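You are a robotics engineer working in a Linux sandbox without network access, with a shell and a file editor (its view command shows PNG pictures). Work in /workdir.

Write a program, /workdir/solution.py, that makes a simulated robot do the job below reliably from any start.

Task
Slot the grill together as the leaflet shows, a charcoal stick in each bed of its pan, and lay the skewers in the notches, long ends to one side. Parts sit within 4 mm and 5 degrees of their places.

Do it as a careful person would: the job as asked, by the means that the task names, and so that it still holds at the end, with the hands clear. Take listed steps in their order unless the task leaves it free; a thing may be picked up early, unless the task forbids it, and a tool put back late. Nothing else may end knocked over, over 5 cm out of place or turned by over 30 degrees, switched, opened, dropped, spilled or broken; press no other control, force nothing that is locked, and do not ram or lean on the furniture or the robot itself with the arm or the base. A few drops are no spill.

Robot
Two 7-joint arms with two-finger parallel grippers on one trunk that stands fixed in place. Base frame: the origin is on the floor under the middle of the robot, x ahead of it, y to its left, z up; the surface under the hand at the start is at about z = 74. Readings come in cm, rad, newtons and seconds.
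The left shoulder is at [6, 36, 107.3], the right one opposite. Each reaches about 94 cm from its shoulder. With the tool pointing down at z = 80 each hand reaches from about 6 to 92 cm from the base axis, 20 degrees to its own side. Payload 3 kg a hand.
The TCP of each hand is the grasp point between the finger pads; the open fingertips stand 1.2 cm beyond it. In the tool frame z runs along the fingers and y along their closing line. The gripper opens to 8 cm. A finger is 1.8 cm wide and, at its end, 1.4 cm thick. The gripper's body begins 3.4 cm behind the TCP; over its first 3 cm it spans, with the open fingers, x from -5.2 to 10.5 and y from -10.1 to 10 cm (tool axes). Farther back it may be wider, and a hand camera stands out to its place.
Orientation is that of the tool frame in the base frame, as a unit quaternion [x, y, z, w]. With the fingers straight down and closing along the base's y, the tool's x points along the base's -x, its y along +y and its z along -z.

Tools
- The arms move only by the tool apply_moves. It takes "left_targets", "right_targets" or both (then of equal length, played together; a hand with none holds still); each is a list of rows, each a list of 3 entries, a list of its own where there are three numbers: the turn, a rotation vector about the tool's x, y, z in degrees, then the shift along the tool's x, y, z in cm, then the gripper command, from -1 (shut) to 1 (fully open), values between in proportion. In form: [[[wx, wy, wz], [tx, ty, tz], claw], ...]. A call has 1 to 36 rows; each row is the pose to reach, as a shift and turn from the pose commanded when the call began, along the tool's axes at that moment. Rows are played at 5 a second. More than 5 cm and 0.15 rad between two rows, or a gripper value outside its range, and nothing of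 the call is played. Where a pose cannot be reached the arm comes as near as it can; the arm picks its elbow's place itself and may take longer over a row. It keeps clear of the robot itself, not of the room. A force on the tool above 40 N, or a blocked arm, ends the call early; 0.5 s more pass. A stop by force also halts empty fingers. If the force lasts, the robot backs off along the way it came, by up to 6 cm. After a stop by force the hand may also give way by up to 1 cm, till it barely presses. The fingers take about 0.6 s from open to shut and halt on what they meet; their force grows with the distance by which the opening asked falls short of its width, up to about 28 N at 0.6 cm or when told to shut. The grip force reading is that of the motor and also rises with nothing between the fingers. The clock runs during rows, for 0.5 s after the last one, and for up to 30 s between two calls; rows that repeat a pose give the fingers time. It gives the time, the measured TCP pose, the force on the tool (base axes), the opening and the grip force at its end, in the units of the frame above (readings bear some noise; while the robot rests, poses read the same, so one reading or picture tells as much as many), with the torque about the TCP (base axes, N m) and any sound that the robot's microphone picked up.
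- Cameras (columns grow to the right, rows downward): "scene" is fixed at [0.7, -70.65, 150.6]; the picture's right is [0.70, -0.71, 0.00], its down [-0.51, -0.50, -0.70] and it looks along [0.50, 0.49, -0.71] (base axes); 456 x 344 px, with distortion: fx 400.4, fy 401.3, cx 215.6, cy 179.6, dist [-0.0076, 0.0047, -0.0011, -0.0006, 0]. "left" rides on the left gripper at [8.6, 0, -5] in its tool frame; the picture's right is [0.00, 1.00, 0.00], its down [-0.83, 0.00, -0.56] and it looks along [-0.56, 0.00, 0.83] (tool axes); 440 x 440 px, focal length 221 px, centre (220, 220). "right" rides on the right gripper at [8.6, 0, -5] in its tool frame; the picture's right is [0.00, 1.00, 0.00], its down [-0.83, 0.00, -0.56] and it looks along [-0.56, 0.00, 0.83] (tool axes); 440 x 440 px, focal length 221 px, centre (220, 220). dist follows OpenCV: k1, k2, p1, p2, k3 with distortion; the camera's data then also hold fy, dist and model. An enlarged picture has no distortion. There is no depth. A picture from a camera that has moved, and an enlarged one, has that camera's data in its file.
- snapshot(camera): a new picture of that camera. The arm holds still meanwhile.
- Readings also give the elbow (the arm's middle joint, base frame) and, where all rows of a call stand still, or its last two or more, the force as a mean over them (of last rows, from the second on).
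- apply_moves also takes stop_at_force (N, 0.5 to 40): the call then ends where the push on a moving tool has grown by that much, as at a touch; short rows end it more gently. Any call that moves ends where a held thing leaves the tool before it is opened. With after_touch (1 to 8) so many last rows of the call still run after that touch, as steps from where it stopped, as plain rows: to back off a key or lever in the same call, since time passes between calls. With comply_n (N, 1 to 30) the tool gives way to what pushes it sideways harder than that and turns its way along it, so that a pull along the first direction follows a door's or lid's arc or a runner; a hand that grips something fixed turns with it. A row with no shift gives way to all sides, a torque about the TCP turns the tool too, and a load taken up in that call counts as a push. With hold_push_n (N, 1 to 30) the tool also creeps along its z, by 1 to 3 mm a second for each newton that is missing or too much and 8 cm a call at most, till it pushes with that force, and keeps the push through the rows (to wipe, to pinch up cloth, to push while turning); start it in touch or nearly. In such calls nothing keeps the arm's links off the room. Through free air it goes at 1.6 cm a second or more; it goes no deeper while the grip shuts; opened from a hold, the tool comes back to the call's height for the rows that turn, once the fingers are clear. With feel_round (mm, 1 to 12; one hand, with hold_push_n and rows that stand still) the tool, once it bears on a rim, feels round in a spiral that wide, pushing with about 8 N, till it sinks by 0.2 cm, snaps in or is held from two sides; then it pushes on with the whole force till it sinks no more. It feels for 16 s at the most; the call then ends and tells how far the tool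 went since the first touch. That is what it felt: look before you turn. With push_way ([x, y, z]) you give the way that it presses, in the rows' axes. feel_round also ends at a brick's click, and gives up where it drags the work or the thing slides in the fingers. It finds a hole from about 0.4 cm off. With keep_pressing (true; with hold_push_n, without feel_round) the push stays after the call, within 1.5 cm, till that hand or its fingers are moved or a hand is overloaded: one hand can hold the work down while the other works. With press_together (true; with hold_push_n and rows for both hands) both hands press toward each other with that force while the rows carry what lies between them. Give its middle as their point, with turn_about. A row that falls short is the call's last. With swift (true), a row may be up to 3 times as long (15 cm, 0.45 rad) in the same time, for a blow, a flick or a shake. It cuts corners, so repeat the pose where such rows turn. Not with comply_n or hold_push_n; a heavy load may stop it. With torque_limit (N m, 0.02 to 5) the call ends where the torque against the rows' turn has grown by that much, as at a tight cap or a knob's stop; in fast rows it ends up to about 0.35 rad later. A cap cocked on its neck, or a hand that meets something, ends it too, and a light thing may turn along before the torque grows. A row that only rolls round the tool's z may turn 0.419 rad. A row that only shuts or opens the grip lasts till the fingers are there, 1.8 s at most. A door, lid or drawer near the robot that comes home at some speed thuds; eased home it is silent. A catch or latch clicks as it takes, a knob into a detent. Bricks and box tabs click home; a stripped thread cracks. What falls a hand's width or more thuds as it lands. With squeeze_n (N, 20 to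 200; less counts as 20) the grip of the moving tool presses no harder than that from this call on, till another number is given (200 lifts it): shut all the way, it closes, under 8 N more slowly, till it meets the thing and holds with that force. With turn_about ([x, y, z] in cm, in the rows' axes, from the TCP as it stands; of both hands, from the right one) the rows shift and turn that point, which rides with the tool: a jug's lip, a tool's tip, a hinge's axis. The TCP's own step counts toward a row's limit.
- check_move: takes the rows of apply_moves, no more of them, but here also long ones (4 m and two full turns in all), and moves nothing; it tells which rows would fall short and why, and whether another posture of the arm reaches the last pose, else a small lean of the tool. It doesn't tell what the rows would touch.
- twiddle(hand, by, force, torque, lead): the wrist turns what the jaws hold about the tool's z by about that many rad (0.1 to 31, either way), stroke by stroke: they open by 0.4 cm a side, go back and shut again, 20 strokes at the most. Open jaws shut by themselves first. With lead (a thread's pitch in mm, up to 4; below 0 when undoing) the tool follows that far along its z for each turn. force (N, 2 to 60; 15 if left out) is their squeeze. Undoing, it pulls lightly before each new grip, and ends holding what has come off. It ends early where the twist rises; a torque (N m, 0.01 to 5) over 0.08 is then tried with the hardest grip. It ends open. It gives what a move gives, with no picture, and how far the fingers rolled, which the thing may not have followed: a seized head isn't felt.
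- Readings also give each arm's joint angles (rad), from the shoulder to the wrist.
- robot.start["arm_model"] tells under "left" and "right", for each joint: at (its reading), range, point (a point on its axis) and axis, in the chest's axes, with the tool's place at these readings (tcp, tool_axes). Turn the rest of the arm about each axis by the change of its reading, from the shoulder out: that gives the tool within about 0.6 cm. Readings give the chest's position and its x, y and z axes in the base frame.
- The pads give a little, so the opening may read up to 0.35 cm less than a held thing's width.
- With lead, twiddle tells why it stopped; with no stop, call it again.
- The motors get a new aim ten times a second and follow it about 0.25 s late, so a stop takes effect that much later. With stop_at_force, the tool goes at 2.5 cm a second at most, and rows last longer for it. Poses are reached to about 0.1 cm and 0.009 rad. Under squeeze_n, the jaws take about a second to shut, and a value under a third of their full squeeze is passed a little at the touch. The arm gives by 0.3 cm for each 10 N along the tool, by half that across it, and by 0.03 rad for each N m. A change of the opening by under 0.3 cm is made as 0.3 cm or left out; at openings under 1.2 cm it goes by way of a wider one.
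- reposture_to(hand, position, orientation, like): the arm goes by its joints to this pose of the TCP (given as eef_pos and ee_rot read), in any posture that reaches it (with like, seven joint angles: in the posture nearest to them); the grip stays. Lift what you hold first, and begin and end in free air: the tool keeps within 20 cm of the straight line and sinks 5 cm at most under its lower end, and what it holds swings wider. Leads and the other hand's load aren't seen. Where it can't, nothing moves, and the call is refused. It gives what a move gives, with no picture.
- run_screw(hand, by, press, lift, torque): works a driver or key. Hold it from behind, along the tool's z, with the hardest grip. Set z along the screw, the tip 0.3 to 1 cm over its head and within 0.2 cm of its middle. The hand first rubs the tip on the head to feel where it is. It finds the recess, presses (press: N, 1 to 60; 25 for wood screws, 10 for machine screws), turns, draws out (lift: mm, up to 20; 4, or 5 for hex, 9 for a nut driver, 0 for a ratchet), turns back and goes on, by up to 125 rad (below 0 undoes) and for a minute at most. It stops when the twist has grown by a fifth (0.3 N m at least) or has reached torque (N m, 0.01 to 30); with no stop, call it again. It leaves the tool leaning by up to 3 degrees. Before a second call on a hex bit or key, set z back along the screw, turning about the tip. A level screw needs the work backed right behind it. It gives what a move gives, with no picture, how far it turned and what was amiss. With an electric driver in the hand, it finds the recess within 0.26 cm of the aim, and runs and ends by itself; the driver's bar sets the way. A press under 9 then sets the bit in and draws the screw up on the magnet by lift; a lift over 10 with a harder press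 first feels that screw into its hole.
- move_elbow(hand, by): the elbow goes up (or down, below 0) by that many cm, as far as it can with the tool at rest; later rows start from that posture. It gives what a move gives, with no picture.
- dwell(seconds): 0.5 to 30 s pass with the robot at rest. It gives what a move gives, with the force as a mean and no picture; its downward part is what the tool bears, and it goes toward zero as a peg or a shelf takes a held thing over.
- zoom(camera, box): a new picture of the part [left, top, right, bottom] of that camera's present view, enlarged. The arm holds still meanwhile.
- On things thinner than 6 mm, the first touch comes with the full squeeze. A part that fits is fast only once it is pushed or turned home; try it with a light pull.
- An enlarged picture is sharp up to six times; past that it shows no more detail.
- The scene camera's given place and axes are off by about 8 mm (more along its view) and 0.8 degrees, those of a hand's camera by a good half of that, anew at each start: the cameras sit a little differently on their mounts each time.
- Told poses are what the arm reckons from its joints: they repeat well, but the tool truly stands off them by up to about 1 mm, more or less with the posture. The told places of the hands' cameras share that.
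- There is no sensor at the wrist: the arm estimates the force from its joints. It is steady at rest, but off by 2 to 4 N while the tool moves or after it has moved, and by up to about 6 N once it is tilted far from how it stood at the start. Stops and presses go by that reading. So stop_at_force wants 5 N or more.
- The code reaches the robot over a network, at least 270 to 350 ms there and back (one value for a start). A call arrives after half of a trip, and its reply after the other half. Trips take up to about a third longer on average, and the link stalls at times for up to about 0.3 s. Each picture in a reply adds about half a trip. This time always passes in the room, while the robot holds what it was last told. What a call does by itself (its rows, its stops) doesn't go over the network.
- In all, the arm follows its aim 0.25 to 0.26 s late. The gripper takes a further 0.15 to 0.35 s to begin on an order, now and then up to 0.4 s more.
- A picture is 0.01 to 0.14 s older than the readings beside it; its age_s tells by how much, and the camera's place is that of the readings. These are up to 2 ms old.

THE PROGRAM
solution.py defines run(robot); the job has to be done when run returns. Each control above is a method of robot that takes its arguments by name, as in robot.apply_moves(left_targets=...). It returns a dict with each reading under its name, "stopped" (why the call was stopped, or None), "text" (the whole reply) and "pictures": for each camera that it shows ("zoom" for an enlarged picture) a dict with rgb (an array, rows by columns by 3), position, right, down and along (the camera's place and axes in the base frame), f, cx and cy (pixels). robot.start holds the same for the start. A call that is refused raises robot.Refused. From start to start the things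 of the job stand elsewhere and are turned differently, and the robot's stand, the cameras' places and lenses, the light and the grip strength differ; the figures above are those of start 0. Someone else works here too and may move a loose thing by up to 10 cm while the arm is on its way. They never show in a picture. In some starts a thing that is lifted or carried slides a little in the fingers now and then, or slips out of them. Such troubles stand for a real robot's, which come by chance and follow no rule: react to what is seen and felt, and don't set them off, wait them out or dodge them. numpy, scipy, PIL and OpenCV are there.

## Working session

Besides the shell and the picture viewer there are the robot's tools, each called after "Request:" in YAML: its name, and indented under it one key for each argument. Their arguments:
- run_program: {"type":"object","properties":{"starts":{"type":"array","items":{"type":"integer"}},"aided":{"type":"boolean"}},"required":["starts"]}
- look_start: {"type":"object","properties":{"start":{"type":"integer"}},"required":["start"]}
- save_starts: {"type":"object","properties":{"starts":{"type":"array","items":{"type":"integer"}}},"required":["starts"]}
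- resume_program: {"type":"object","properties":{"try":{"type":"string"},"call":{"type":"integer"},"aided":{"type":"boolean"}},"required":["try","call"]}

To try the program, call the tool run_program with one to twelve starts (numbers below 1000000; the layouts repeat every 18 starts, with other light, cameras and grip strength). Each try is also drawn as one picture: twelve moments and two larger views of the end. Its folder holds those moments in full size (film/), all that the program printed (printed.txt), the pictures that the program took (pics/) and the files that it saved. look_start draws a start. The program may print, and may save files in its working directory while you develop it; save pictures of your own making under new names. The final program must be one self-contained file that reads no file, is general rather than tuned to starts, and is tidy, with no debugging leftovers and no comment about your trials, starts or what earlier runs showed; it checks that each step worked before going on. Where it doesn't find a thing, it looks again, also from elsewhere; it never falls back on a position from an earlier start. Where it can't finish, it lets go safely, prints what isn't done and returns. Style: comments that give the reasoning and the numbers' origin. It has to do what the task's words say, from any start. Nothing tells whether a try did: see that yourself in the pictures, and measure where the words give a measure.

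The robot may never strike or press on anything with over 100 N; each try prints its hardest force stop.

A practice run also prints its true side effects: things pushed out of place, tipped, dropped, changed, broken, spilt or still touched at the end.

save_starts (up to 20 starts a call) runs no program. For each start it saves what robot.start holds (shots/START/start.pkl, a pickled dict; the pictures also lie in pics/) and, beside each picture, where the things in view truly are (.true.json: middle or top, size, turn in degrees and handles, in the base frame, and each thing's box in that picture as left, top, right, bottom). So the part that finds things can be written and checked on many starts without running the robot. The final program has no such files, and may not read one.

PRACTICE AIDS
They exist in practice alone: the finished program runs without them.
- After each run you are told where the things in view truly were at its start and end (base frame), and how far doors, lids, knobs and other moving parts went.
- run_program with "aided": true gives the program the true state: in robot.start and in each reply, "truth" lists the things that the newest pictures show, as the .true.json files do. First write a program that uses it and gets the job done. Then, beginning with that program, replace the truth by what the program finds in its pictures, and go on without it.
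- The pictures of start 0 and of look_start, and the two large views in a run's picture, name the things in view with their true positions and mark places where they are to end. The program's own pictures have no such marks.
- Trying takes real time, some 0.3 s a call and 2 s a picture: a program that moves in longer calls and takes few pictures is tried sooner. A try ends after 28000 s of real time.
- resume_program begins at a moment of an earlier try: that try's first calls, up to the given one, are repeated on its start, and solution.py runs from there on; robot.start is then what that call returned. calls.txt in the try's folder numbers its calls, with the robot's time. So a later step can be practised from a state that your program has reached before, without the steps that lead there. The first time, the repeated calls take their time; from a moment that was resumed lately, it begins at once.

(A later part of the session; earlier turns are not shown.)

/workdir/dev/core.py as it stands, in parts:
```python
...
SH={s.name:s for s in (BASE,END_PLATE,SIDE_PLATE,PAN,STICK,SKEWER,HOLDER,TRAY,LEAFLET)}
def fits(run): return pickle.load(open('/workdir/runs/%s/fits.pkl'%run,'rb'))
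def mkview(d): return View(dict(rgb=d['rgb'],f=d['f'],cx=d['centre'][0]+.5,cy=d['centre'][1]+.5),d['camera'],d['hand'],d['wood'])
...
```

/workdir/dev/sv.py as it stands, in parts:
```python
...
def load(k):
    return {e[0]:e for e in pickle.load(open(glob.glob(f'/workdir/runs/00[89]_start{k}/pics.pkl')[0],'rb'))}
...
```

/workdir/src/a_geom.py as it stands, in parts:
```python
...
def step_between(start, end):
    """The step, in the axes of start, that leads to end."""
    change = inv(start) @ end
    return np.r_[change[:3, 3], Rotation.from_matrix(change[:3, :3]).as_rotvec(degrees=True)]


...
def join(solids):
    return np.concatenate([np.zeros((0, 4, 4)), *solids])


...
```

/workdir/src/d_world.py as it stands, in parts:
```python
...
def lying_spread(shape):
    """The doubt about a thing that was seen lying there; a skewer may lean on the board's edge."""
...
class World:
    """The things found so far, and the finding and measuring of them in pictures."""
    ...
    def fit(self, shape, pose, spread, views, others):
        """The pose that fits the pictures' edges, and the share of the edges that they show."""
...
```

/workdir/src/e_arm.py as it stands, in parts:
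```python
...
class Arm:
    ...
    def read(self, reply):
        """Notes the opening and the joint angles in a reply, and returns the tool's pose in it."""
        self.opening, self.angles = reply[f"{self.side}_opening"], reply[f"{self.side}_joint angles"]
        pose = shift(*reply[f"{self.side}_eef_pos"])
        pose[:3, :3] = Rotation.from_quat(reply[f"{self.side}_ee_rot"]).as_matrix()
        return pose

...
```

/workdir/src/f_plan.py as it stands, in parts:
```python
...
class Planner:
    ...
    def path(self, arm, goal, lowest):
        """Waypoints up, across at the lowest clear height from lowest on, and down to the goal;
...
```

```bash
cd /workdir; ls runs | tail -8; cat dev/core.py | head -80; cat dev/ed.py; cat dev/embed.py; cat dev/fault.py; cat dev/stock.py
```

```text
025_start8
026_start36
026_start37
026_start38
026_start39
026_start40
026_start41
027_start36
import os; os.environ["OPENBLAS_NUM_THREADS"]="1"
import glob,pickle,json,sys,os,time
for _f in sorted(glob.glob('/workdir/src/[a-z]_*.py')): exec(compile(open(_f).read(),_f,'exec'))
from PIL import Image

np.set_printoptions(precision=2,suppress=True,linewidth=170)
def loadsv(k):
    return {e[0]:e for e in pickle.load(open(glob.glob(f'/workdir/runs/00[89]_start{k}/pics.pkl')[0],'rb'))}
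def told(P):
    T=np.eye(4); u,_,vt=np.linalg.svd(np.array([P['right'],P['down'],P['along']]).T); T[:3,:3]=u@vt; T[:3,3]=P['position']; return T
def svviews(k,tags=('A','B','C','D'),hs='lr'):
    M=pickle.load(open('/workdir/dev/mounts.pkl','rb')); L=loadsv(k); V={}
    for h in hs:
        for t in tags:
            P=L[t+h][2]; tool=told(P)@inv(CAMERA_MOUNT)
            V[t+h]=View(P,tool@M[k,h],tool@hand_solid(0 if t=='B' else 8)[:7] if 'hand_solid' in globals() else join([]))
    return V
def ortho(v,T,xr,yr,res,step=1,gamma=.7):
    xs=np.arange(xr[0],xr[1],res); ys=np.arange(yr[1],yr[0],-res)
    X=np.stack([*np.meshgrid(xs,ys),np.zeros((len(ys),len(xs)))],-1)
    uv=v.project(carry(T,X.reshape(-1,3))).reshape(len(ys),len(xs),2).astype(np.float32)
    im=cv2.remap(v.rgb,uv,None,cv2.INTER_CUBIC)
    im=(255*(np.clip(im,0,255)/255.)**gamma).astype(np.uint8); ov=im.copy()
    if step:
        gx=np.arange(np.ceil(xr[0]/step)*step,xr[1],step); gy=np.arange(np.ceil(yr[0]/step)*step,yr[1],step)
        for x in gx: u=int(round((x-xr[0])/res)); cv2.line(ov,(u,0),(u,im.shape[0]),(0,255,255),1)
        for y in gy: w=int(round((yr[1]-y)/res)); cv2.line(ov,(0,w),(im.shape[1],w),(0,255,255),1)
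        im=cv2.addWeighted(im,.75,ov,.25,0)
        for x in gx: cv2.putText(im,'%g'%round(x,2),(int(round((x-xr[0])/res))+2,12),0,.35,(255,0,255),1)
        for y in gy: cv2.putText(im,'%g'%round(y,2),(2,int(round((yr[1]-y)/res))-2),0,.35,(255,0,255),1)
    return im
def truth(k):
    out=[]
    for l in open('/workdir/dev/tab.txt').read().split('== start ')[k+1].split('\n')[1:]:
        import re
        m=re.match(r'\s+([a-z ]+) (\[.*?\]) (\[.*?\]) (\S+) (\S+)',l)
        if m: out.append((m[1],np.array(eval(m[2])),float(m[4])))
    return out
def save(ims,cols,f='/workdir/pics/a.png'):
    h=max(i.shape[0] for i in ims); w=max(i.shape[1] for i in ims); W=np.zeros((h*((len(ims)+cols-1)//cols),w*cols,3),np.uint8)
    for k,i in enumerate(ims): W[h*(k//cols):h*(k//cols)+i.shape[0],w*(k%cols):w*(k%cols)+i.shape[1]]=i
    Image.fromarray(W).save(f)
def true_things(k):
    out=[]
    for n,c,y in truth(k):
        if n=='grill base': out.append((BASE,shift(c[0],c[1],74)@turn(z=y)))
        if n=='grill end plate': out.append((END_PLATE,shift(c[0],c[1],74.8)@turn(z=y+90)))
        if n=='notched side plate': out.append((SIDE_PLATE,shift(c[0],c[1],74.8)@turn(z=y)))
        if n=='charcoal pan': out.append((PAN,shift(c[0],c[1],74)@turn(z=y)))
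        if n=='charcoal stick': out.append((STICK,shift(*c)@turn(z=y+90)))
        if n=='pork skewer': out.append((SKEWER,shift(*c)@turn(z=y-90)@shift(-3.15)))
    return out
def overlay(v,items,solid=None,k=2,gamma=.7):
    im=cv2.resize((255*(np.clip(v.rgb,0,255)/255.)**gamma).astype(np.uint8),None,fx=k,fy=k,interpolation=cv2.INTER_CUBIC)
    if solid is None: solid=join([p@s.solid for s,p in items])
    for s,p in items:
        if s.edges is None: continue
        for u in v.project(carry(p,v.visible_edges(p,s.edges,solid)[:,:3])): cv2.circle(im,tuple(int(round(((a+.5)*k-.5)*8)) for a in u),6,(0,255,0),-1,cv2.LINE_AA,3)
    return im
if 'Arm' not in globals():
    class Arm: pass
NOTES=[]
def note(*a): NOTES.append(a)
def svall(k,tags='ABC'):
    V=svviews(k,tags)
    for h in 'lr':
        w=wood_colour([V[t+h] for t in tags])
        for t in tags: V[t+h].wood=w
    return V
def lp(f):
    j=json.load(open(f[:-4]+'.json')); j['rgb']=np.array(Image.open(f).convert('RGB')); return j
SH={s.name:s for s in (BASE,END_PLATE,SIDE_PLATE,PAN,STICK,SKEWER,HOLDER,TRAY,LEAFLET)}
def fits(run): return pickle.load(open('/workdir/runs/%s/fits.pkl'%run,'rb'))
def mkview(d): return View(dict(rgb=d['rgb'],f=d['f'],cx=d['centre'][0]+.5,cy=d['centre'][1]+.5),d['camera'],d['hand'],d['wood'])
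def showfit(F,k=2,i=0,pose=None):
    v=mkview(F['views'][i]); s=SH[F['name']]; p=F['pose'] if pose is None else pose
    im=overlay(v,[(s,p)],join([F['others'],p@s.core]),k); cv2.putText(im,'#%d %s %.2f'%(F['n'],F['name'],F['support']),(5,18),0,.6,(255,255,0),2); return im
def find(FS,n,name): return next(F for F in FS if F['n']==n and name in F['name'])
def sub(f,a,b):
    f='/workdir/src/'+[x for x in __import__('os').listdir('/workdir/src') if x.startswith(f+'_')][0] if len(f)==1 else f
    s=open(f).read(); assert s.count(a)==1,(f,a,s.count(a)); open(f,'w').write(s.replace(a,b))

def between(f,a,b,new):
    f='/workdir/src/'+[x for x in __import__('os').listdir('/workdir/src') if x.startswith(f+'_')][0]
    s=open(f).read(); assert s.count(a)==1,(a,s.count(a)); i=s.index(a); j=s.index(b,i) if b else len(s); open(f,'w').write(s[:i]+new+s[j:])
"""embed.py RUN N [lostname] : appends the run's world at call N to solution.py"""
exec(open('/workdir/dev/st.py').read())
run,n=sys.argv[1],int(sys.argv[2]); J=state(run,n); W=J.world
lost=sys.argv[3:] 
L=[(t.shape.name,t.pose.round(4).tolist(),W.things.index(t.parent) if t.parent else -1) for t in W.things]
st=pickle.load(open(f'/workdir/runs/{run}/rec.pkl','rb'))[0]
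open('/workdir/solution.py','a').write(f'''
_init = Job.__init__
def _embedded(job, robot):
    robot.start = dict(robot.start, **{ {k:list(map(float,st[k])) for k in ("left_joint angles","right_joint angles")} })
    _init(job, robot); W = job.world
    S = {{s.name: s for s in (BASE, END_PLATE, SIDE_PLATE, PAN, STICK, SKEWER, HOLDER, TRAY, LEAFLET)}}
    L = {L}
    def tidy(p):
        p = np.array(p); p[:3, :3] = Rotation.from_matrix(p[:3, :3]).as_matrix(); return p
    W.things = [Thing(S[n], tidy(p)) for n, p, _ in L]
    for t, (_, _, k) in zip(W.things, L):
        if k >= 0: t.attach(W.things[k])
    W.footholds = np.array({W.footholds.round(1).tolist()}, np.float32)
    for name in {lost}:
        W.lost.append(Thing(S[name], W.base.pose))
Job.__init__ = _embedded
''')
print([(a,k) for a,_,k in L])

# ================================================================ fault injection
_put = Job.put
_F = {"rng": None, "count": {}}
_RATES = {"pan": (1.0, 1), "base": (0.7, 1), "charcoal stick": (0.4, 2), "skewer": (0.4, 3), "end plate": (0.15, 1), "side plate": (0.15, 1)}
def _faulty_put(job, arm, target):
    thing = arm.held; name = thing.shape.name
    if _F["rng"] is None: _F["rng"] = np.random.default_rng(int(abs(arm.robot.start["left_eef_pos"][0]) * 100) + _SEED)
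    rng = _F["rng"]; rate, most = _RATES[name]
    if _F["count"].get(name, 0) < most and rng.uniform() < rate and arm.origin[1] is not job.world.base and close(arm.pose, arm.origin[0], 8, 10):
        _F["count"][name] = _F["count"].get(name, 0) + 1
        way = unit(((target @ inv(thing.local))[:3, 3] - arm.pose[:3, 3]) * [1, 1, 0])
        if thing.shape in PLATES: goal = shift(z=rng.uniform(4, 12)) @ arm.origin[0]
        else:
            goal = shift(*(way * rng.uniform(0, _FAR) + rng.normal(size=3) * [2, 2, 0] + UP * rng.uniform(3, 12))) @ arm.origin[0] @ turn(*rng.normal(size=3) * [6, 6, 15])
            goal = job.planner.clear_of_all(arm, shift(z=-2) @ goal)
        if np.isfinite(arm.strain(goal)):
            job.send(arm, goal); _log("INJECT", name, _p(thing.pose)); print("(drop %s)" % name, end=" ")
            arm.set_gap(arm.grip.width + 0.35); arm.set_gap(arm.grip.width + 2); arm.play([shift(z=3) @ arm.pose] * 2); arm.set_gap(0); arm.move(arm.pose)
    _put(job, arm, target)
Job.put = _faulty_put
exec(open('/workdir/dev/core.py').read())
_cf=World.confirm
def confirm(s,shape,*a):
    r=_cf(s,shape,*a); out.append((shape.name[-4:]+('' if r[1] is not None else '!'),r[0])); return r
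World.confirm=confirm
for k in map(int,sys.argv[1:]):
    out=[]; V=svall(k,'ABCD'); W=World(); t=time.time(); m=W.take_stock(list(V.values()))
    pickle.dump([(t.shape.name,t.pose) for t in W.things],open(f'/workdir/dev/w{k}.pkl','wb'))
    worst={}
    for s,p in true_things(k):
        c=[t for t in W.all(s)]
        if c:
            mid=np.array([[3.15*(s is SKEWER),0,0]])
            e=min(norm(carry(t.pose,mid)-carry(p,mid)) for t in c); worst[s.name[:4]]=max(worst.get(s.name[:4],0),round(float(e),2))
    lo={}
    for n,v in out: lo.setdefault(n,[]).append(v)
    print(k,m,max(worst.items(),key=lambda e:e[1]),' '.join('%s %.2f'%(n,min(v)) for n,v in lo.items()),'%.0fs'%(time.time()-t),flush=True)
```

```bash
cd /workdir; grep -v "REPLY None" runs/027*/log.txt | grep -i "charcoal\|TROUBLE\|PLAN\|REPLY" | cut -c1-200 | head -70
```

```text
#28 t686  fit charcoal stick 8 [ 54.94 -12.21  82.45] y-0.8 step [-0.45  0.1   0.02  1.06  0.8  -0.99] sup 0.70 err [-0.06 -0.01  0.05]
#28 t686  fit charcoal stick 8 [ 54.95 -12.27  82.44] y-0.9 step [-0.45  0.04  0.01  7.78  0.36 -1.15] sup 0.83 err [-0.05 -0.07  0.04]
#28 t686  fit charcoal stick 8 [54.98 -6.19 82.67] y179.3 step [-0.15 -0.02  0.12  0.46 -0.07 -0.67] sup 0.83 err [-0.12 -0.09  0.27]
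#28 t686  fit charcoal stick 8 [ 54.88 -17.43  82.45] y179.5 step [-0.06 -0.11  0.03 -0.38  0.4  -0.47] sup 0.79 err [-0.12  0.07  0.05]
#28 t686  fit charcoal stick 8 [ 55.22 -23.16  82.47] y-179.3 step [ 0.12 -0.29  0.05 -1.17  0.4  -0.43] sup 0.74 err [-0.18 -0.06  0.07]
#28 t686  fit charcoal stick 8 [ 55.22 -23.21  82.47] y179.6 step [ 0.12 -0.24  0.05 -4.57 -0.82 -1.56] sup 0.78 err [-0.18 -0.11  0.07]
#28 t686 PLAN left charcoal stick cost 6.0 from [54.83 -6.21 82.54] y179.9 to [55.4  -6.75 82.44] y179.8 grip [  0.    0.   -1.8   0.    0.  -90. ] 11.2s
#31 t727  fit charcoal stick 1 [54.97 -5.92 82.54] y179.7 step [-0.15 -0.29  0.   -0.   -0.   -0.2 ] sup 0.82 err [-0.13  0.18  0.14]
#34 t732  fit charcoal stick 1 [55.16 -6.48 82.56] y-179.5 step [-0.19  0.55  0.    0.    0.    0.75] sup 0.64 err [ 0.06 -0.38  0.16]
#34 t732  fit charcoal stick 1 [55.16 -6.48 82.56] y-179.6 step [-0.19  0.56  0.    0.    0.    0.71] sup 0.52 err [ 0.06 -0.38  0.16]
#40 t743  fit charcoal stick 1 [55.38 -6.56 86.56] y179.7 step [ 0.05 -0.18 -0.36 -0.04  0.06 -0.01] sup 0.41 err [-0.02 -0.16 -0.24]
#40 t743  fit charcoal stick 1 [55.33 -6.66 86.5 ] y179.7 step [ 0.09 -0.09 -0.43 -0.32  0.25 -0.05] sup 0.38 err [-0.07 -0.26 -0.3 ]
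#40 t743 TROUBLE the charcoal stick is not where it should be
#62 t796  fit charcoal stick 8 [ 54.94 -12.28  82.46] y-0.8 step [-0.03 -0.   -0.    0.27  0.03  0.19] sup 0.80 err [-0.06 -0.08  0.06]
#62 t796  fit charcoal stick 8 [55.05 -6.22 82.68] y179.9 step [ 0.09 -0.53  0.05  0.51  0.32 -1.53] sup 0.82 err [-0.15 -0.12  0.28]
#62 t796  fit charcoal stick 8 [ 54.86 -17.44  82.44] y179.4 step [-0.03 -0.11 -0.01 -0.68  1.19 -0.49] sup 0.77 err [-0.14  0.06  0.04]
#62 t796  fit charcoal stick 8 [ 54.86 -17.44  82.44] y179.0 step [-0.04 -0.12 -0.01 -1.57  2.4  -0.87] sup 0.80 err [-0.14  0.06  0.04]
#62 t796  fit charcoal stick 8 [ 55.24 -23.22  82.45] y-179.5 step [ 0.11 -0.25 -0.   -1.49  0.02 -0.6 ] sup 0.75 err [-0.16 -0.12  0.05]
#62 t796  fit charcoal stick 8 [ 55.17 -23.32  83.07] y-179.7 step [  0.18  -0.14   0.62 -10.32   0.4   -0.74] sup 0.72 err [-0.23 -0.22  0.67]
#62 t796 PLAN left charcoal stick cost 3.0 from [ 54.83 -17.55  82.45] y179.9 to [ 55.38 -17.91  82.45] y179.8 grip [ 0.    0.   -0.62  0.    0.    0.  ] 4.0s
#66 t824  fit charcoal stick 1 [ 55.01 -17.45  82.45] y178.5 step [-0.18 -0.1  -0.   -0.    0.   -1.39] sup 0.99 err [0.01 0.05 0.05]
#69 t830  fit charcoal stick 1 [ 55.23 -17.46  82.45] y178.6 step [-0.22  0.01 -0.   -0.    0.    0.04] sup 0.94 err [0.23 0.04 0.05]
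#75 t840  fit charcoal stick 1 [ 55.18 -17.96  86.78] y179.2 step [ 0.2   0.03 -0.14 -0.    0.23 -0.39] sup 0.79 err [-0.02  0.04 -0.12]
#80 t849  fit charcoal stick 1 [ 55.34 -17.64  82.3 ] y178.5 step [ 0.04 -0.    0.   -0.   -0.   -0.51] sup 0.94 err [-0.06  0.06 -0.1 ]
#80 t849 TROUBLE there is no way to get a charcoal stick to its place
#98 t904  fit charcoal stick 8 [ 54.93 -12.25  82.38] y-0.6 step [-0.    0.05 -0.08  0.52  0.31  0.27] sup 0.76 err [-0.07 -0.05 -0.02]
#98 t904  fit charcoal stick 8 [ 54.94 -12.25  82.38] y0.1 step [ 0.    0.05 -0.08  1.1   1.65  0.77] sup 0.78 err [-0.06 -0.05 -0.02]
#98 t904  fit charcoal stick 8 [55.08 -6.22 82.69] y179.9 step [ 0.02 -0.56  0.07  0.49  0.09 -1.63] sup 0.81 err [-0.12 -0.12  0.29]
#98 t904  fit charcoal stick 8 [ 55.24 -17.7   82.32] y178.3 step [ 0.09 -0.24 -0.13 -0.94  1.27 -0.96] sup 0.69 err [-0.16 -0.   -0.08]
#98 t904  fit charcoal stick 8 [ 55.25 -17.73  82.31] y179.3 step [  0.07  -0.21  -0.14 -10.37   1.41   0.13] sup 0.80 err [-0.15 -0.03 -0.09]
#98 t904  fit charcoal stick 8 [ 55.21 -23.2   82.43] y-179.5 step [ 0.12 -0.3  -0.01 -1.04  0.25 -0.65] sup 0.73 err [-0.19 -0.1   0.03]
#98 t904  fit charcoal stick 8 [ 55.21 -23.33  83.06] y-179.7 step [  0.12  -0.16   0.62 -11.15   2.05  -0.62] sup 0.73 err [-0.19 -0.23  0.66]
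#98 t904 PLAN left side plate cost 6.4 from [ 71.52 -16.65  74.18] y-91.1 to [71.85 -0.15 74.18] y-91.1 grip [ 12.     1.9   -4.    69.28 -69.28  69.28] 2.6s
#126 t1001  fit charcoal stick 8 [ 54.95 -12.25  82.39] y-0.6 step [-0.01  0.04 -0.06  0.55  0.44  0.22] sup 0.76 err [-0.05 -0.05 -0.01]
#126 t1001  fit charcoal stick 8 [ 54.94 -12.23  82.35] y-0.0 step [-0.02  0.06 -0.11  0.93  1.52  0.66] sup 0.74 err [-0.06 -0.03 -0.05]
#126 t1001  fit charcoal stick 8 [55.07 -6.23 82.71] y179.8 step [ 0.05 -0.54  0.09  0.34  0.56 -1.8 ] sup 0.74 err [-0.13 -0.13  0.31]
#126 t1001  fit charcoal stick 8 [55.08 -6.23 82.72] y179.2 step [ 0.03 -0.54  0.09  0.72  1.35 -2.37] sup 0.80 err [-0.12 -0.13  0.32]
#126 t1001  fit charcoal stick 8 [ 55.27 -17.71  82.36] y178.2 step [ 0.09 -0.22 -0.08 -1.09  0.59 -1.15] sup 0.69 err [-0.13 -0.01 -0.04]
#126 t1001  fit charcoal stick 8 [ 55.28 -17.73  82.33] y179.2 step [  0.08  -0.2   -0.11 -10.78   1.31  -0.06] sup 0.81 err [-0.12 -0.03 -0.07]
#126 t1001  fit charcoal stick 8 [ 55.24 -23.22  82.41] y-179.9 step [ 0.12 -0.26 -0.03 -0.93  0.12 -1.05] sup 0.69 err [-0.16 -0.12  0.01]
#126 t1001  fit charcoal stick 8 [ 55.09 -23.33  83.1 ] y179.5 step [  0.28  -0.16   0.66 -11.28   1.67  -1.49] sup 0.72 err [-0.31 -0.23  0.7 ]
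#126 t1001 PLAN left side plate cost 1.0 from [71.58 -3.68 74.17] y-93.3 to [71.84  0.82 74.17] y-93.3 grip [  0.     1.9   -4.    69.28 -69.28  69.28] 1.0s
#133 t1048    REPLY stopped in row 3 (left hand): the force on the tool passed its limit at 40 N (the readings are from after the stop); the commanded pose is now the measured one ['stops so far: 1, t
#152 t1097  fit charcoal stick 8 [ 54.94 -12.28  82.45] y-1.0 step [-0.01  0.    0.02  0.57 -0.07 -0.04] sup 0.82 err [-0.06 -0.08  0.05]
#152 t1097  fit charcoal stick 8 [55.08 -6.23 82.7 ] y179.7 step [ 0.03 -0.51  0.1   0.26  0.38 -1.82] sup 0.76 err [-0.12 -0.13  0.3 ]
#152 t1097  fit charcoal stick 8 [55.09 -6.23 82.71] y179.2 step [ 0.03 -0.51  0.11  0.56  1.1  -2.34] sup 0.76 err [-0.11 -0.13  0.31]
#152 t1097  fit charcoal stick 8 [ 55.25 -17.71  82.33] y177.9 step [ 0.09 -0.2  -0.09 -0.79  0.63 -1.42] sup 0.68 err [-0.15 -0.01 -0.07]
#152 t1097  fit charcoal stick 8 [ 55.25 -17.72  82.32] y179.0 step [  0.09  -0.19  -0.1  -10.52   0.34  -0.31] sup 0.79 err [-0.15 -0.02 -0.08]
#152 t1097  fit charcoal stick 8 [ 55.24 -23.2   82.41] y-180.0 step [ 0.11 -0.26 -0.01 -0.74 -0.39 -1.13] sup 0.73 err [-0.16 -0.1   0.01]
#152 t1097  fit charcoal stick 8 [ 55.25 -23.22  82.43] y179.6 step [ 0.1  -0.24  0.02 -2.98 -0.89 -1.59] sup 0.72 err [-0.15 -0.12  0.03]
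#152 t1097 PLAN left side plate cost 1.7 from [71.56 -3.65 74.15] y-93.2 to [71.73 -0.65 74.15] y-93.2 grip [12.   1.9 -4.  90.   0.   0. ] 1.1s
#158 t1136    REPLY stopped in row 3 (left hand): the force on the tool passed its limit at 40 N (the readings are from after the stop); the commanded pose is now the measured one ['stops so far: 2, t
#176 t1180  fit charcoal stick 8 [ 54.93 -12.27  82.45] y-0.8 step [-0.02  0.01 -0.02  0.33  0.48  0.07] sup 0.75 err [-0.07 -0.07  0.05]
#176 t1180  fit charcoal stick 8 [ 54.93 -12.24  82.39] y0.2 step [-0.02  0.03 -0.09  0.79  2.38  0.8 ] sup 0.74 err [-0.07 -0.04 -0.01]
#176 t1180  fit charcoal stick 8 [55.01 -6.23 82.69] y179.9 step [ 0.09 -0.52  0.05  0.18  0.25 -1.68] sup 0.82 err [-0.19 -0.13  0.29]
#176 t1180  fit charcoal stick 8 [ 55.24 -17.74  82.44] y178.8 step [ 0.1  -0.17 -0.03 -1.78 -0.49 -0.51] sup 0.74 err [-0.16 -0.04  0.04]
#176 t1180  fit charcoal stick 8 [ 55.24 -17.72  82.33] y179.0 step [  0.1   -0.2   -0.14 -10.94   0.57  -0.28] sup 0.82 err [-0.16 -0.02 -0.07]
#176 t1180  fit charcoal stick 8 [ 55.22 -23.18  82.44] y-179.5 step [ 0.13 -0.28 -0.03 -0.78  0.02 -0.69] sup 0.76 err [-0.18 -0.08  0.04]
#176 t1180  fit charcoal stick 8 [ 55.22 -23.2   82.46] y-179.9 step [ 0.13 -0.27  0.   -3.22 -0.13 -1.06] sup 0.77 err [-0.18 -0.1   0.06]
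#176 t1180 PLAN right side plate cost 1.7 from [71.57 -3.71 74.17] y-93.3 to [71.74 -0.71 74.17] y-93.3 grip [  12.      1.9    -4.     29.58 -110.4   110.4 ] 0.7s
#183 t1221    REPLY stopped in row 20 (right hand): the force on the tool passed its limit at 40 N (the readings are from after the stop); the commanded pose is now the measured one ['stops so far: 3,
#203 t1274  fit charcoal stick 8 [ 54.92 -12.29  82.43] y-0.9 step [-0.03 -0.01 -0.01  0.06 -0.08  0.02] sup 0.77 err [-0.08 -0.09  0.03]
#203 t1274  fit charcoal stick 8 [ 54.94 -12.29  82.43] y-0.4 step [-0.   -0.01 -0.01  0.02  1.53  0.24] sup 0.78 err [-0.06 -0.09  0.03]
#203 t1274  fit charcoal stick 8 [55.07 -6.24 82.66] y179.7 step [ 0.03 -0.51  0.04  0.44  0.38 -1.92] sup 0.81 err [-0.13 -0.14  0.26]
#203 t1274  fit charcoal stick 8 [ 55.24 -17.79  82.48] y179.0 step [ 0.1  -0.12  0.04 -1.94 -0.49 -0.4 ] sup 0.76 err [-0.16 -0.09  0.08]
#203 t1274  fit charcoal stick 8 [ 55.24 -17.74  82.32] y179.2 step [  0.09  -0.17  -0.12 -11.15   0.71  -0.13] sup 0.82 err [-0.16 -0.04 -0.08]
#203 t1274  fit charcoal stick 8 [ 55.22 -23.22  82.44] y-179.7 step [ 0.12 -0.24  0.   -1.19 -0.4  -0.94] sup 0.77 err [-0.18 -0.12  0.04]
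#203 t1274  fit charcoal stick 8 [ 55.23 -23.22  82.46] y-179.5 step [ 0.12 -0.24  0.03 -4.38  0.2  -0.72] sup 0.74 err [-0.17 -0.12  0.06]
#203 t1274 PLAN left side plate cost 1.7 from [71.61 -3.51 74.17] y-93.3 to [71.78 -0.52 74.17] y-93.3 grip [ 12.     1.9   -4.    69.28  69.28 -69.28] 1.0s
#227 t1359  fit charcoal stick 8 [ 54.93 -12.26  82.36] y-0.8 step [-0.02  0.03 -0.07  0.78 -0.1   0.09] sup 0.79 err [-0.07 -0.06 -0.04]
```

```bash
cd /workdir; cat > dev/cg.py <<'E'
exec(open('/workdir/dev/core.py').read())
W=World()
for d in sorted(glob.glob('runs/02[0-7]_*')):
    if not os.path.exists(d+'/fits.pkl'): continue
    FS=pickle.load(open(d+'/fits.pkl','rb')); out={}; seen=set()
    for F in FS:
        if len(F['views'])>=8 and F['name'] in('charcoal stick','skewer') and F['guess'][2,3]>81 and abs(F['spread'][3]-1.5)<.01:
            s=SH[F['name']]; V=[mkview(v) for v in F['views']]
            p,sup=W.fit(s,F['guess'],lying_spread(s),V,F['others']); st=step_between(F['guess'],p)
            out.setdefault((F['n'],s.name[:2]),[]).append('%.2f/%.2f/%.1f/%.0f'%(sup,F['support'],norm(st[:3]),norm(st[3:])))
    for k,v in list(out.items())[:4]: print(d[5:],k,' '.join(v),flush=True)
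E
timeout 570 python dev/cg.py
```

```text
020_start22 (418, 'sk') 0.86/0.86/0.0/0 0.79/0.80/0.0/0 0.85/0.85/0.1/0 0.82/0.83/0.0/1 0.91/0.91/0.0/1 0.86/0.86/0.0/0 0.81/0.81/0.0/0
020_start23 (394, 'sk') 0.91/0.92/0.1/0 0.87/0.87/0.1/0 0.90/0.89/0.1/1 0.90/0.90/0.1/1 0.89/0.89/0.1/0 0.89/0.89/0.1/1 0.89/0.90/0.1/1
020_start25 (250, 'ch') 0.77/0.81/0.4/1 0.77/0.77/0.3/1 0.74/0.72/0.5/0 0.67/0.71/0.4/0
020_start25 (429, 'sk') 0.86/0.86/0.1/0 0.84/0.84/0.1/0 0.79/0.80/0.1/1 0.85/0.85/0.1/0 0.80/0.81/0.1/1 0.83/0.82/0.1/1 0.80/0.80/0.1/0
020_start28 (397, 'sk') 0.94/0.95/0.0/1 0.94/0.94/0.0/1 0.93/0.94/0.0/1 0.93/0.93/0.0/1 0.87/0.87/0.0/1 0.87/0.87/0.0/1 0.94/0.94/0.0/1
020_start6 (298, 'ch') 0.89/0.89/0.2/1 0.87/0.87/0.1/0 0.80/0.81/0.1/1
020_start6 (314, 'ch') 0.84/0.88/0.2/0 0.92/0.92/0.1/0 0.80/0.80/0.1/1
020_start6 (330, 'ch') 0.83/0.87/0.2/1 0.91/0.91/0.1/0 0.78/0.80/0.1/0
020_start6 (348, 'ch') 0.87/0.89/0.2/0 0.88/0.91/0.1/0 0.77/0.79/0.1/1
025_start13 (288, 'ch') 0.59/0.67/0.2/0 0.74/0.85/0.4/0
025_start13 (448, 'sk') 0.68/0.69/0.0/1
025_start13 (543, 'sk') 0.84/0.83/0.0/0 0.88/0.88/0.1/0 0.79/0.79/0.1/1 0.69/0.70/0.1/0
025_start13 (600, 'sk') 0.79/0.78/0.1/0 0.85/0.85/0.1/1 0.75/0.75/0.1/1 0.69/0.69/0.1/0 0.88/0.87/0.0/1
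025_start2 (344, 'ch') 0.71/0.79/0.3/0 0.72/0.72/0.2/1 0.72/0.74/0.2/1 0.72/0.66/0.2/0
025_start2 (466, 'sk') 0.83/0.84/0.0/0 0.86/0.86/0.1/0
025_start2 (545, 'sk') 0.82/0.83/0.0/0 0.82/0.81/0.0/0 0.79/0.79/0.1/0 0.81/0.81/0.0/0
025_start2 (581, 'sk') 0.81/0.82/0.1/0 0.83/0.83/0.0/0 0.82/0.81/0.1/0 0.82/0.83/0.1/1
025_start7 (251, 'ch') 0.75/0.80/0.1/0
025_start7 (397, 'ch') 0.71/0.77/0.3/0 0.77/0.76/0.4/0 0.66/0.74/0.2/1 0.67/0.69/0.3/1
025_start7 (455, 'sk') 0.81/0.83/0.1/0
025_start7 (491, 'sk') 0.84/0.83/0.1/0
026_start36 (264, 'ch') 0.76/0.76/0.6/1 0.76/0.74/0.8/0 0.85/0.86/0.7/0 0.69/0.64/0.2/0
026_start36 (284, 'ch') 0.79/0.79/0.6/1 0.82/0.84/0.0/0 0.84/0.86/0.0/0 0.73/0.73/0.2/0
026_start36 (320, 'ch') 0.71/0.77/0.6/1 0.77/0.77/0.0/0 0.76/0.77/0.2/0 0.72/0.71/0.2/2
026_start36 (342, 'ch') 0.79/0.79/0.5/1 0.83/0.82/0.1/0 0.82/0.82/0.2/0 0.75/0.77/0.2/0
026_start37 (433, 'sk') 0.84/0.84/0.1/0 0.89/0.88/0.1/0 0.84/0.87/0.0/0 0.92/0.92/0.1/0 0.91/0.92/0.0/0 0.94/0.94/0.1/0 0.92/0.92/0.0/0
026_start38 (235, 'ch') 0.76/0.72/0.2/1 0.85/0.86/0.2/0 0.76/0.80/0.2/1 0.86/0.88/0.1/1
026_start38 (437, 'sk') 0.82/0.82/0.1/0 0.86/0.86/0.0/0 0.88/0.88/0.0/0 0.87/0.87/0.0/0 0.85/0.84/0.0/0 0.87/0.87/0.1/1 0.87/0.86/0.1/0
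026_start39 (292, 'sk') 0.94/0.95/0.1/0
026_start39 (389, 'sk') 0.93/0.92/0.1/0 0.96/0.96/0.1/0 0.91/0.91/0.1/0 0.94/0.94/0.1/0
026_start39 (445, 'sk') 0.93/0.94/0.1/0 0.95/0.96/0.1/0 0.90/0.90/0.1/0 0.95/0.94/0.1/0 0.89/0.89/0.1/0 0.92/0.91/0.0/0
026_start39 (461, 'sk') 0.92/0.92/0.1/0 0.95/0.95/0.1/0 0.91/0.91/0.1/0 0.94/0.93/0.1/0 0.92/0.91/0.1/0 0.90/0.89/0.0/0
026_start40 (417, 'sk') 0.74/0.75/0.1/0 0.81/0.82/0.1/1 0.88/0.88/0.1/0 0.84/0.84/0.1/1 0.83/0.84/0.1/1 0.83/0.85/0.1/1 0.89/0.87/0.1/1
026_start41 (398, 'sk') 0.84/0.84/0.0/0 0.88/0.88/0.0/1 0.88/0.88/0.1/1 0.90/0.89/0.1/0 0.89/0.91/0.1/1 0.88/0.87/0.1/1 0.91/0.91/0.1/0
027_start36 (28, 'ch') 0.69/0.70/0.5/2 0.79/0.83/0.2/1 0.79/0.79/0.1/1 0.69/0.74/0.3/1
027_start36 (62, 'ch') 0.80/0.80/0.0/0 0.81/0.82/0.6/2 0.78/0.77/0.1/0 0.74/0.75/0.3/1
027_start36 (98, 'ch') 0.77/0.76/0.0/0 0.84/0.81/0.6/2 0.64/0.69/0.2/1 0.71/0.73/0.3/1
027_start36 (126, 'ch') 0.78/0.76/0.0/0 0.80/0.74/0.6/2 0.63/0.69/0.2/1 0.71/0.69/0.3/2
```

```bash
cd /workdir; grep -v "REPLY None" runs/026_start36/log.txt | grep -i "fit charcoal\|fit pan\|TROUBLE\|PLAN\|REPLY\|fit base [2-9]" | awk -F'[# ]' '$2>120 && $2<290' | cut -c1-175 | head -70; grep -i "stick\|pan\|base" runs/026_start36/printed.txt | head -20
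```

```text
#126 t326  fit pan 1 [ 55.55 -15.01  80.38] y-90.1 step [ 0.07  0.06 -0.17 -0.01  0.    0.25] sup 0.90 err [-0.05 -0.01 -0.12]
#126 t326  fit charcoal stick 1 [ 55.51 -23.16  86.94] y179.5 step [-0.11 -0.04  0.01 -0.07  0.02 -0.02] sup 0.76 err [ 0.01  0.14 -0.16]
#126 t326  fit charcoal stick 1 [ 55.52 -23.17  86.93] y179.4 step [-0.13 -0.03  0.01 -0.68  0.06 -0.06] sup 0.79 err [ 0.02  0.13 -0.17]
#131 t336  fit charcoal stick 1 [ 55.52 -23.36  82.27] y-178.8 step [ 0.01 -0.    0.   -0.    0.    1.31] sup 0.77 err [ 0.02  0.04 -0.13]
#131 t336  fit charcoal stick 1 [ 55.52 -23.36  82.27] y-178.8 step [ 0.01 -0.    0.   -0.    0.    1.33] sup 0.77 err [ 0.02  0.04 -0.13]
#131 t336 PLAN left charcoal stick cost 0.8 from [76.85  0.39 75.49] y-131.8 to [ 55.55 -17.81  82.27] y179.9 grip [ 0.    0.   -0.62  0.    0.    0.  ] 0.5s
#135 t347  fit charcoal stick 1 [76.84  0.37 75.49] y-131.7 step [ 0.02  0.01 -0.01  0.    0.    0.12] sup 1.00 err [-0.06  0.07 -0.01]
#138 t353  fit charcoal stick 1 [76.89  0.38 75.49] y-131.8 step [-0.05  0.03 -0.01  0.    0.   -0.03] sup 0.97 err [-0.01  0.08 -0.01]
#146 t370  fit pan 1 [ 55.55 -15.16  80.37] y-90.3 step [ 0.15 -0.   -0.   -0.01  0.01 -0.13] sup 0.91 err [-0.05  0.04 -0.13]
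#146 t370  fit charcoal stick 1 [ 55.48 -17.72  86.68] y179.8 step [ 0.09  0.   -0.06  0.02 -0.31 -0.12] sup 0.96 err [-0.02  0.08 -0.12]
#151 t379  fit charcoal stick 1 [ 55.59 -17.91  82.27] y179.6 step [-0.05 -0.05  0.   -0.   -0.   -0.11] sup 0.90 err [-0.01  0.09 -0.13]
#151 t379 PLAN left charcoal stick cost 3.5 from [53.57 24.12 75.49] y-18.2 to [60.  33.  75.5] y0.0 grip [ 0.   0.8 -0.4  0.   0.  90. ] 7.6s
#155 t396  fit charcoal stick 1 [53.57 24.18 75.49] y-18.2 step [-0.02  0.06 -0.01 -0.   -0.    0.01] sup 1.00 err [-0.03  0.08 -0.01]
#158 t402  fit charcoal stick 1 [53.63 24.17 75.48] y-18.1 step [ 0.06  0.01 -0.02 -0.   -0.    0.03] sup 0.89 err [ 0.03  0.07 -0.02]
#167 t421  fit charcoal stick 1 [59.96 33.02 75.49] y-0.3 step [-0.04  0.02 -0.01  0.    0.   -0.3 ] sup 1.00 err [-0.04  0.12 -0.01]
#167 t421 PLAN left charcoal stick cost 0.2 from [59.96 33.02 75.49] y-0.3 to [ 55.56 -12.36  82.28] y-0.3 grip [ 0.    0.   -0.62  0.    0.    0.  ] 0.2s
#171 t430  fit charcoal stick 1 [59.94 32.96 75.49] y-0.3 step [-0.02 -0.06 -0.01  0.    0.   -0.04] sup 1.00 err [-0.06  0.06 -0.01]
#174 t436  fit charcoal stick 1 [59.96 32.95 75.49] y-0.3 step [ 0.02 -0.01 -0.01 -0.    0.    0.04] sup 0.96 err [-0.04  0.05 -0.01]
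#182 t454  fit pan 1 [ 55.6  -15.17  80.37] y-90.3 step [ 0.02  0.06  0.   -0.   -0.01  0.02] sup 0.93 err [ 0.    0.03 -0.13]
#182 t454  fit charcoal stick 1 [ 55.5  -12.35  86.75] y-0.1 step [-0.01 -0.   -0.05 -0.01 -0.04  0.11] sup 0.99 err [ 0.1   0.05 -0.15]
#187 t464  fit charcoal stick 1 [ 55.63 -12.38  82.28] y0.1 step [ 0.01 -0.   -0.    0.   -0.    0.38] sup 0.94 err [ 0.03  0.02 -0.12]
#187 t464 PLAN right charcoal stick cost 6.5 from [32.04 13.49 75.49] y-78.7 to [ 39.  -12.   75.5] y-120.0 grip [  0.    -0.14  -0.38 -15.69 -15.69 -89.  ] 2.9s
#194 t491  fit charcoal stick 1 [32.09 13.58 75.51] y-78.5 step [-0.07  0.07  0.01 -0.   -0.    0.19] sup 1.00 err [0.09 0.08 0.01]
#197 t497  fit charcoal stick 1 [32.11 13.58 75.54] y-78.6 step [-0.    0.02  0.04  0.   -0.   -0.06] sup 0.64 err [0.11 0.08 0.04]
#197 t497  fit charcoal stick 1 [32.11 13.58 75.54] y-78.6 step [-0.    0.02  0.04  0.   -0.   -0.07] sup 0.64 err [0.11 0.08 0.04]
#208 t522  fit charcoal stick 1 [ 38.75 -11.9   75.51] y-120.3 step [ 0.04 -0.27  0.01 -0.    0.   -0.31] sup 1.00 err [-0.05  0.1   0.01]
#208 t522 PLAN left charcoal stick cost 0.1 from [ 38.75 -11.9   75.51] y-120.3 to [55.64 -6.82 82.28] y179.7 grip [ 0.    0.   -0.62  0.    0.    0.  ] 0.4s
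#214 t541  fit charcoal stick 1 [ 38.78 -11.93  75.49] y-120.4 step [ 0.01  0.04 -0.01 -0.    0.   -0.1 ] sup 1.00 err [-0.02  0.07 -0.01]
#217 t547  fit charcoal stick 1 [ 38.78 -11.91  75.49] y-120.4 step [-0.02 -0.01 -0.01  0.    0.    0.  ] sup 0.95 err [-0.02  0.09 -0.01]
#224 t562  fit pan 1 [ 55.59 -15.17  80.39] y-90.3 step [-0.   -0.02  0.02 -0.   -0.   -0.05] sup 0.93 err [-0.01  0.03 -0.11]
#224 t562  fit charcoal stick 1 [55.57 -6.85 86.68] y179.5 step [ 0.02 -0.   -0.1  -0.01 -0.11 -0.01] sup 0.91 err [-0.03  0.05 -0.12]
#229 t572  fit charcoal stick 1 [55.72 -6.63 82.3 ] y179.9 step [-0.08 -0.19  0.   -0.   -0.    0.18] sup 0.91 err [ 0.02  0.07 -0.1 ]
#229 t572 PLAN right side plate cost 0.1 from [51.2  12.4  74.86] y7.3 to [ 60.03 -15.11  80.5 ] y-90.1 grip [   0.     0.    -5.4   -0.    -0.  -180. ] 0.4s
#245 t624    REPLY stopped in row 21 (right hand): the held thing left the tool; the commanded pose is now the measured one []
#245 t624 TROUBLE the side plate slipped out of the fingers
#264 t672  fit base 8 [ 55.44 -14.89  73.98] y-90.3 step [-0.21 -0.08 -0.02 -0.01 -0.01 -0.27] sup 0.81 err [-0.06  0.11 -0.02]
#264 t672  fit charcoal stick 8 [ 54.99 -12.14  82.36] y-1.4 step [-0.55  0.02 -0.    1.1   0.39 -1.24] sup 0.76 err [-0.01  0.06 -0.04]
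#264 t672  fit charcoal stick 8 [ 54.96 -12.2   82.36] y-1.1 step [-0.58 -0.04 -0.01  5.85  0.15 -0.93] sup 0.86 err [-0.04 -0.   -0.04]
#264 t672  fit charcoal stick 8 [55.02 -6.06 82.48] y179.5 step [ 0.66 -0.34  0.1   1.04  0.59 -0.11] sup 0.74 err [-0.08  0.04  0.08]
#264 t672  fit charcoal stick 8 [55.01 -6.06 82.48] y179.3 step [ 0.67 -0.35  0.11  2.34  1.11 -0.3 ] sup 0.78 err [-0.09  0.04  0.08]
#264 t672  fit charcoal stick 8 [ 54.92 -17.39  82.36] y179.6 step [ 0.61 -0.31 -0.    0.44 -0.11  0.26] sup 0.86 err [-0.08  0.11 -0.04]
#264 t672  fit charcoal stick 8 [ 55.29 -23.13  82.42] y-179.3 step [ 0.12 -0.17  0.06 -0.36 -0.18 -0.07] sup 0.64 err [-0.11 -0.03  0.02]
#264 t672  fit charcoal stick 8 [ 55.31 -23.05  82.33] y-178.7 step [ 0.1  -0.25 -0.04 -5.73  0.84  0.56] sup 0.74 err [-0.09  0.05 -0.07]
#284 t740  fit charcoal stick 18 [ 54.99 -12.13  82.37] y-1.3 step [-0.55  0.04  0.01  0.18  0.14 -1.16] sup 0.79 err [-0.01  0.07 -0.03]
#284 t740  fit charcoal stick 18 [55.03 -6.03 82.38] y179.6 step [-0.01 -0.04 -0.09 -0.02  0.07  0.1 ] sup 0.84 err [-0.07  0.07 -0.02]
#284 t740  fit charcoal stick 18 [ 54.91 -17.41  82.37] y179.5 step [ 0.01  0.01  0.02  0.7  -0.25 -0.07] sup 0.86 err [-0.09  0.09 -0.03]
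#284 t740  fit charcoal stick 18 [ 55.3  -23.11  82.41] y-179.3 step [ 0.12 -0.2   0.05  0.31 -0.36 -0.02] sup 0.73 err [-0.1  -0.01  0.01]
#284 t740  fit charcoal stick 18 [ 55.3  -23.11  82.41] y-179.3 step [ 0.12 -0.21  0.05  0.65 -0.45 -0.06] sup 0.74 err [-0.1  -0.01  0.01]
#284 t740 PLAN left charcoal stick cost 3.0 from [ 54.93 -17.4   82.35] y179.6 to [ 55.48 -17.77  82.35] y179.5 grip [ 0.    0.   -0.62  0.    0.    0.  ] 4.2s
#288 t778  fit charcoal stick 1 [ 54.97 -17.44  82.35] y179.3 step [-0.05  0.04  0.    0.    0.   -0.27] sup 0.99 err [-0.03  0.06 -0.05]
#302 Trouble: there is no way to get a charcoal stick to its place.
#342 Trouble: there is no way to get a charcoal stick to its place.
#378 Trouble: there is no way to get a charcoal stick to its place.
#414 Trouble: there is no way to get a charcoal stick to its place.
#450 Trouble: there is no way to get a charcoal stick to its place.
Not done: 1 x charcoal stick, 2 x side plate, 7 x skewer.
```

```bash
cd /workdir; python - <<'E'
import pickle
st,calls=pickle.load(open('runs/026_start36/rec.pkl','rb'))
for n in (229,264):
    for k in range(n-1,0,-1):
        T=calls[k][2].get('truth')
        if T and any('pan' in t['name'] for t in T):
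            print(n,k,[(t['name'][-5:],t.get('middle'),t.get('turned',t.get('turn'))) for t in T if any(w in t['name'] for w in ('pan','stick','base'))]); break
print(T[0])
E
ls runs/026_start36 runs/026_start37; cat dev/plans.sh; cat dev/st.py
```

```text
229 228 [(' base', None, None), ('l pan', None, None), ('stick', None, None), ('stick', None, None), ('stick', None, None), ('stick', None, None)]
264 263 [(' base', None, None), ('l pan', None, None), ('stick', None, None), ('stick', None, None), ('stick', None, None), ('stick', None, None)]
{'name': 'grill base', 'centre': [55.5, -15.0, 76.0], 'size': [30.0, 15.0, 4.0], 'yaw': -90.0, 'tilt': 0, 'foot_top_z': [74.0, 78.0]}
runs/026_start36:
calls.txt
film
film.png
fits.pkl
log.txt
pics
printed.txt
rec.pkl
solution.py

runs/026_start37:
calls.txt
film
film.png
fits.pkl
log.txt
pics
printed.txt
rec.pkl
solution.py
#!/bin/sh
# plans.sh RUN...: one line of plans and troubles for each
for r in "$@"; do echo -n "$r: "; grep -E "PLAN|TROUBLE" /workdir/runs/$r/log.txt | sed -E 's/charcoal //; s/ plate//; s/\[ +/[/g; s/ +/ /g' | awk '$3=="TROUBLE"{printf "%s!! ",$1;next} $4=="None"{next} {z=$0; sub(/.* to \[/,"",z); split(z,a,/[ \]]/); printf "%s%s%s%s ",$1,toupper(substr($4,1,1)),substr($5,1,2),(a[3]+0<75.55&&$5!="end"||$5=="base")?">":""}'; echo; done
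exec(open('/workdir/dev/t7.py').read().rsplit("if __name__=='__main__':",1)[0])
def state(run,n):
    """A Job with the world as the run had it at call n."""
    k=int(run.split('start')[1])%18; J=mk(k); FS=fits(run); F=[f for f in FS if f['n']<=n][-1]
    J.world.things=[Thing(SH[a],p) for a,p in F['things']]; base=J.world.base; holder=J.world.all(HOLDER)[0]
    for t in J.world.things:
        loc=inv(base.pose)@t.pose
        if t is not base and t.shape not in (TRAY,LEAFLET,HOLDER) and abs(loc[0,3])<15 and abs(loc[1,3])<7 and 1<loc[2,3]<14.5: t.attach(base)
        elif t.shape in PLATES: t.attach(holder)
    for a in J.arms: a.pose=a.camera_at(*PARK)
    return J
```

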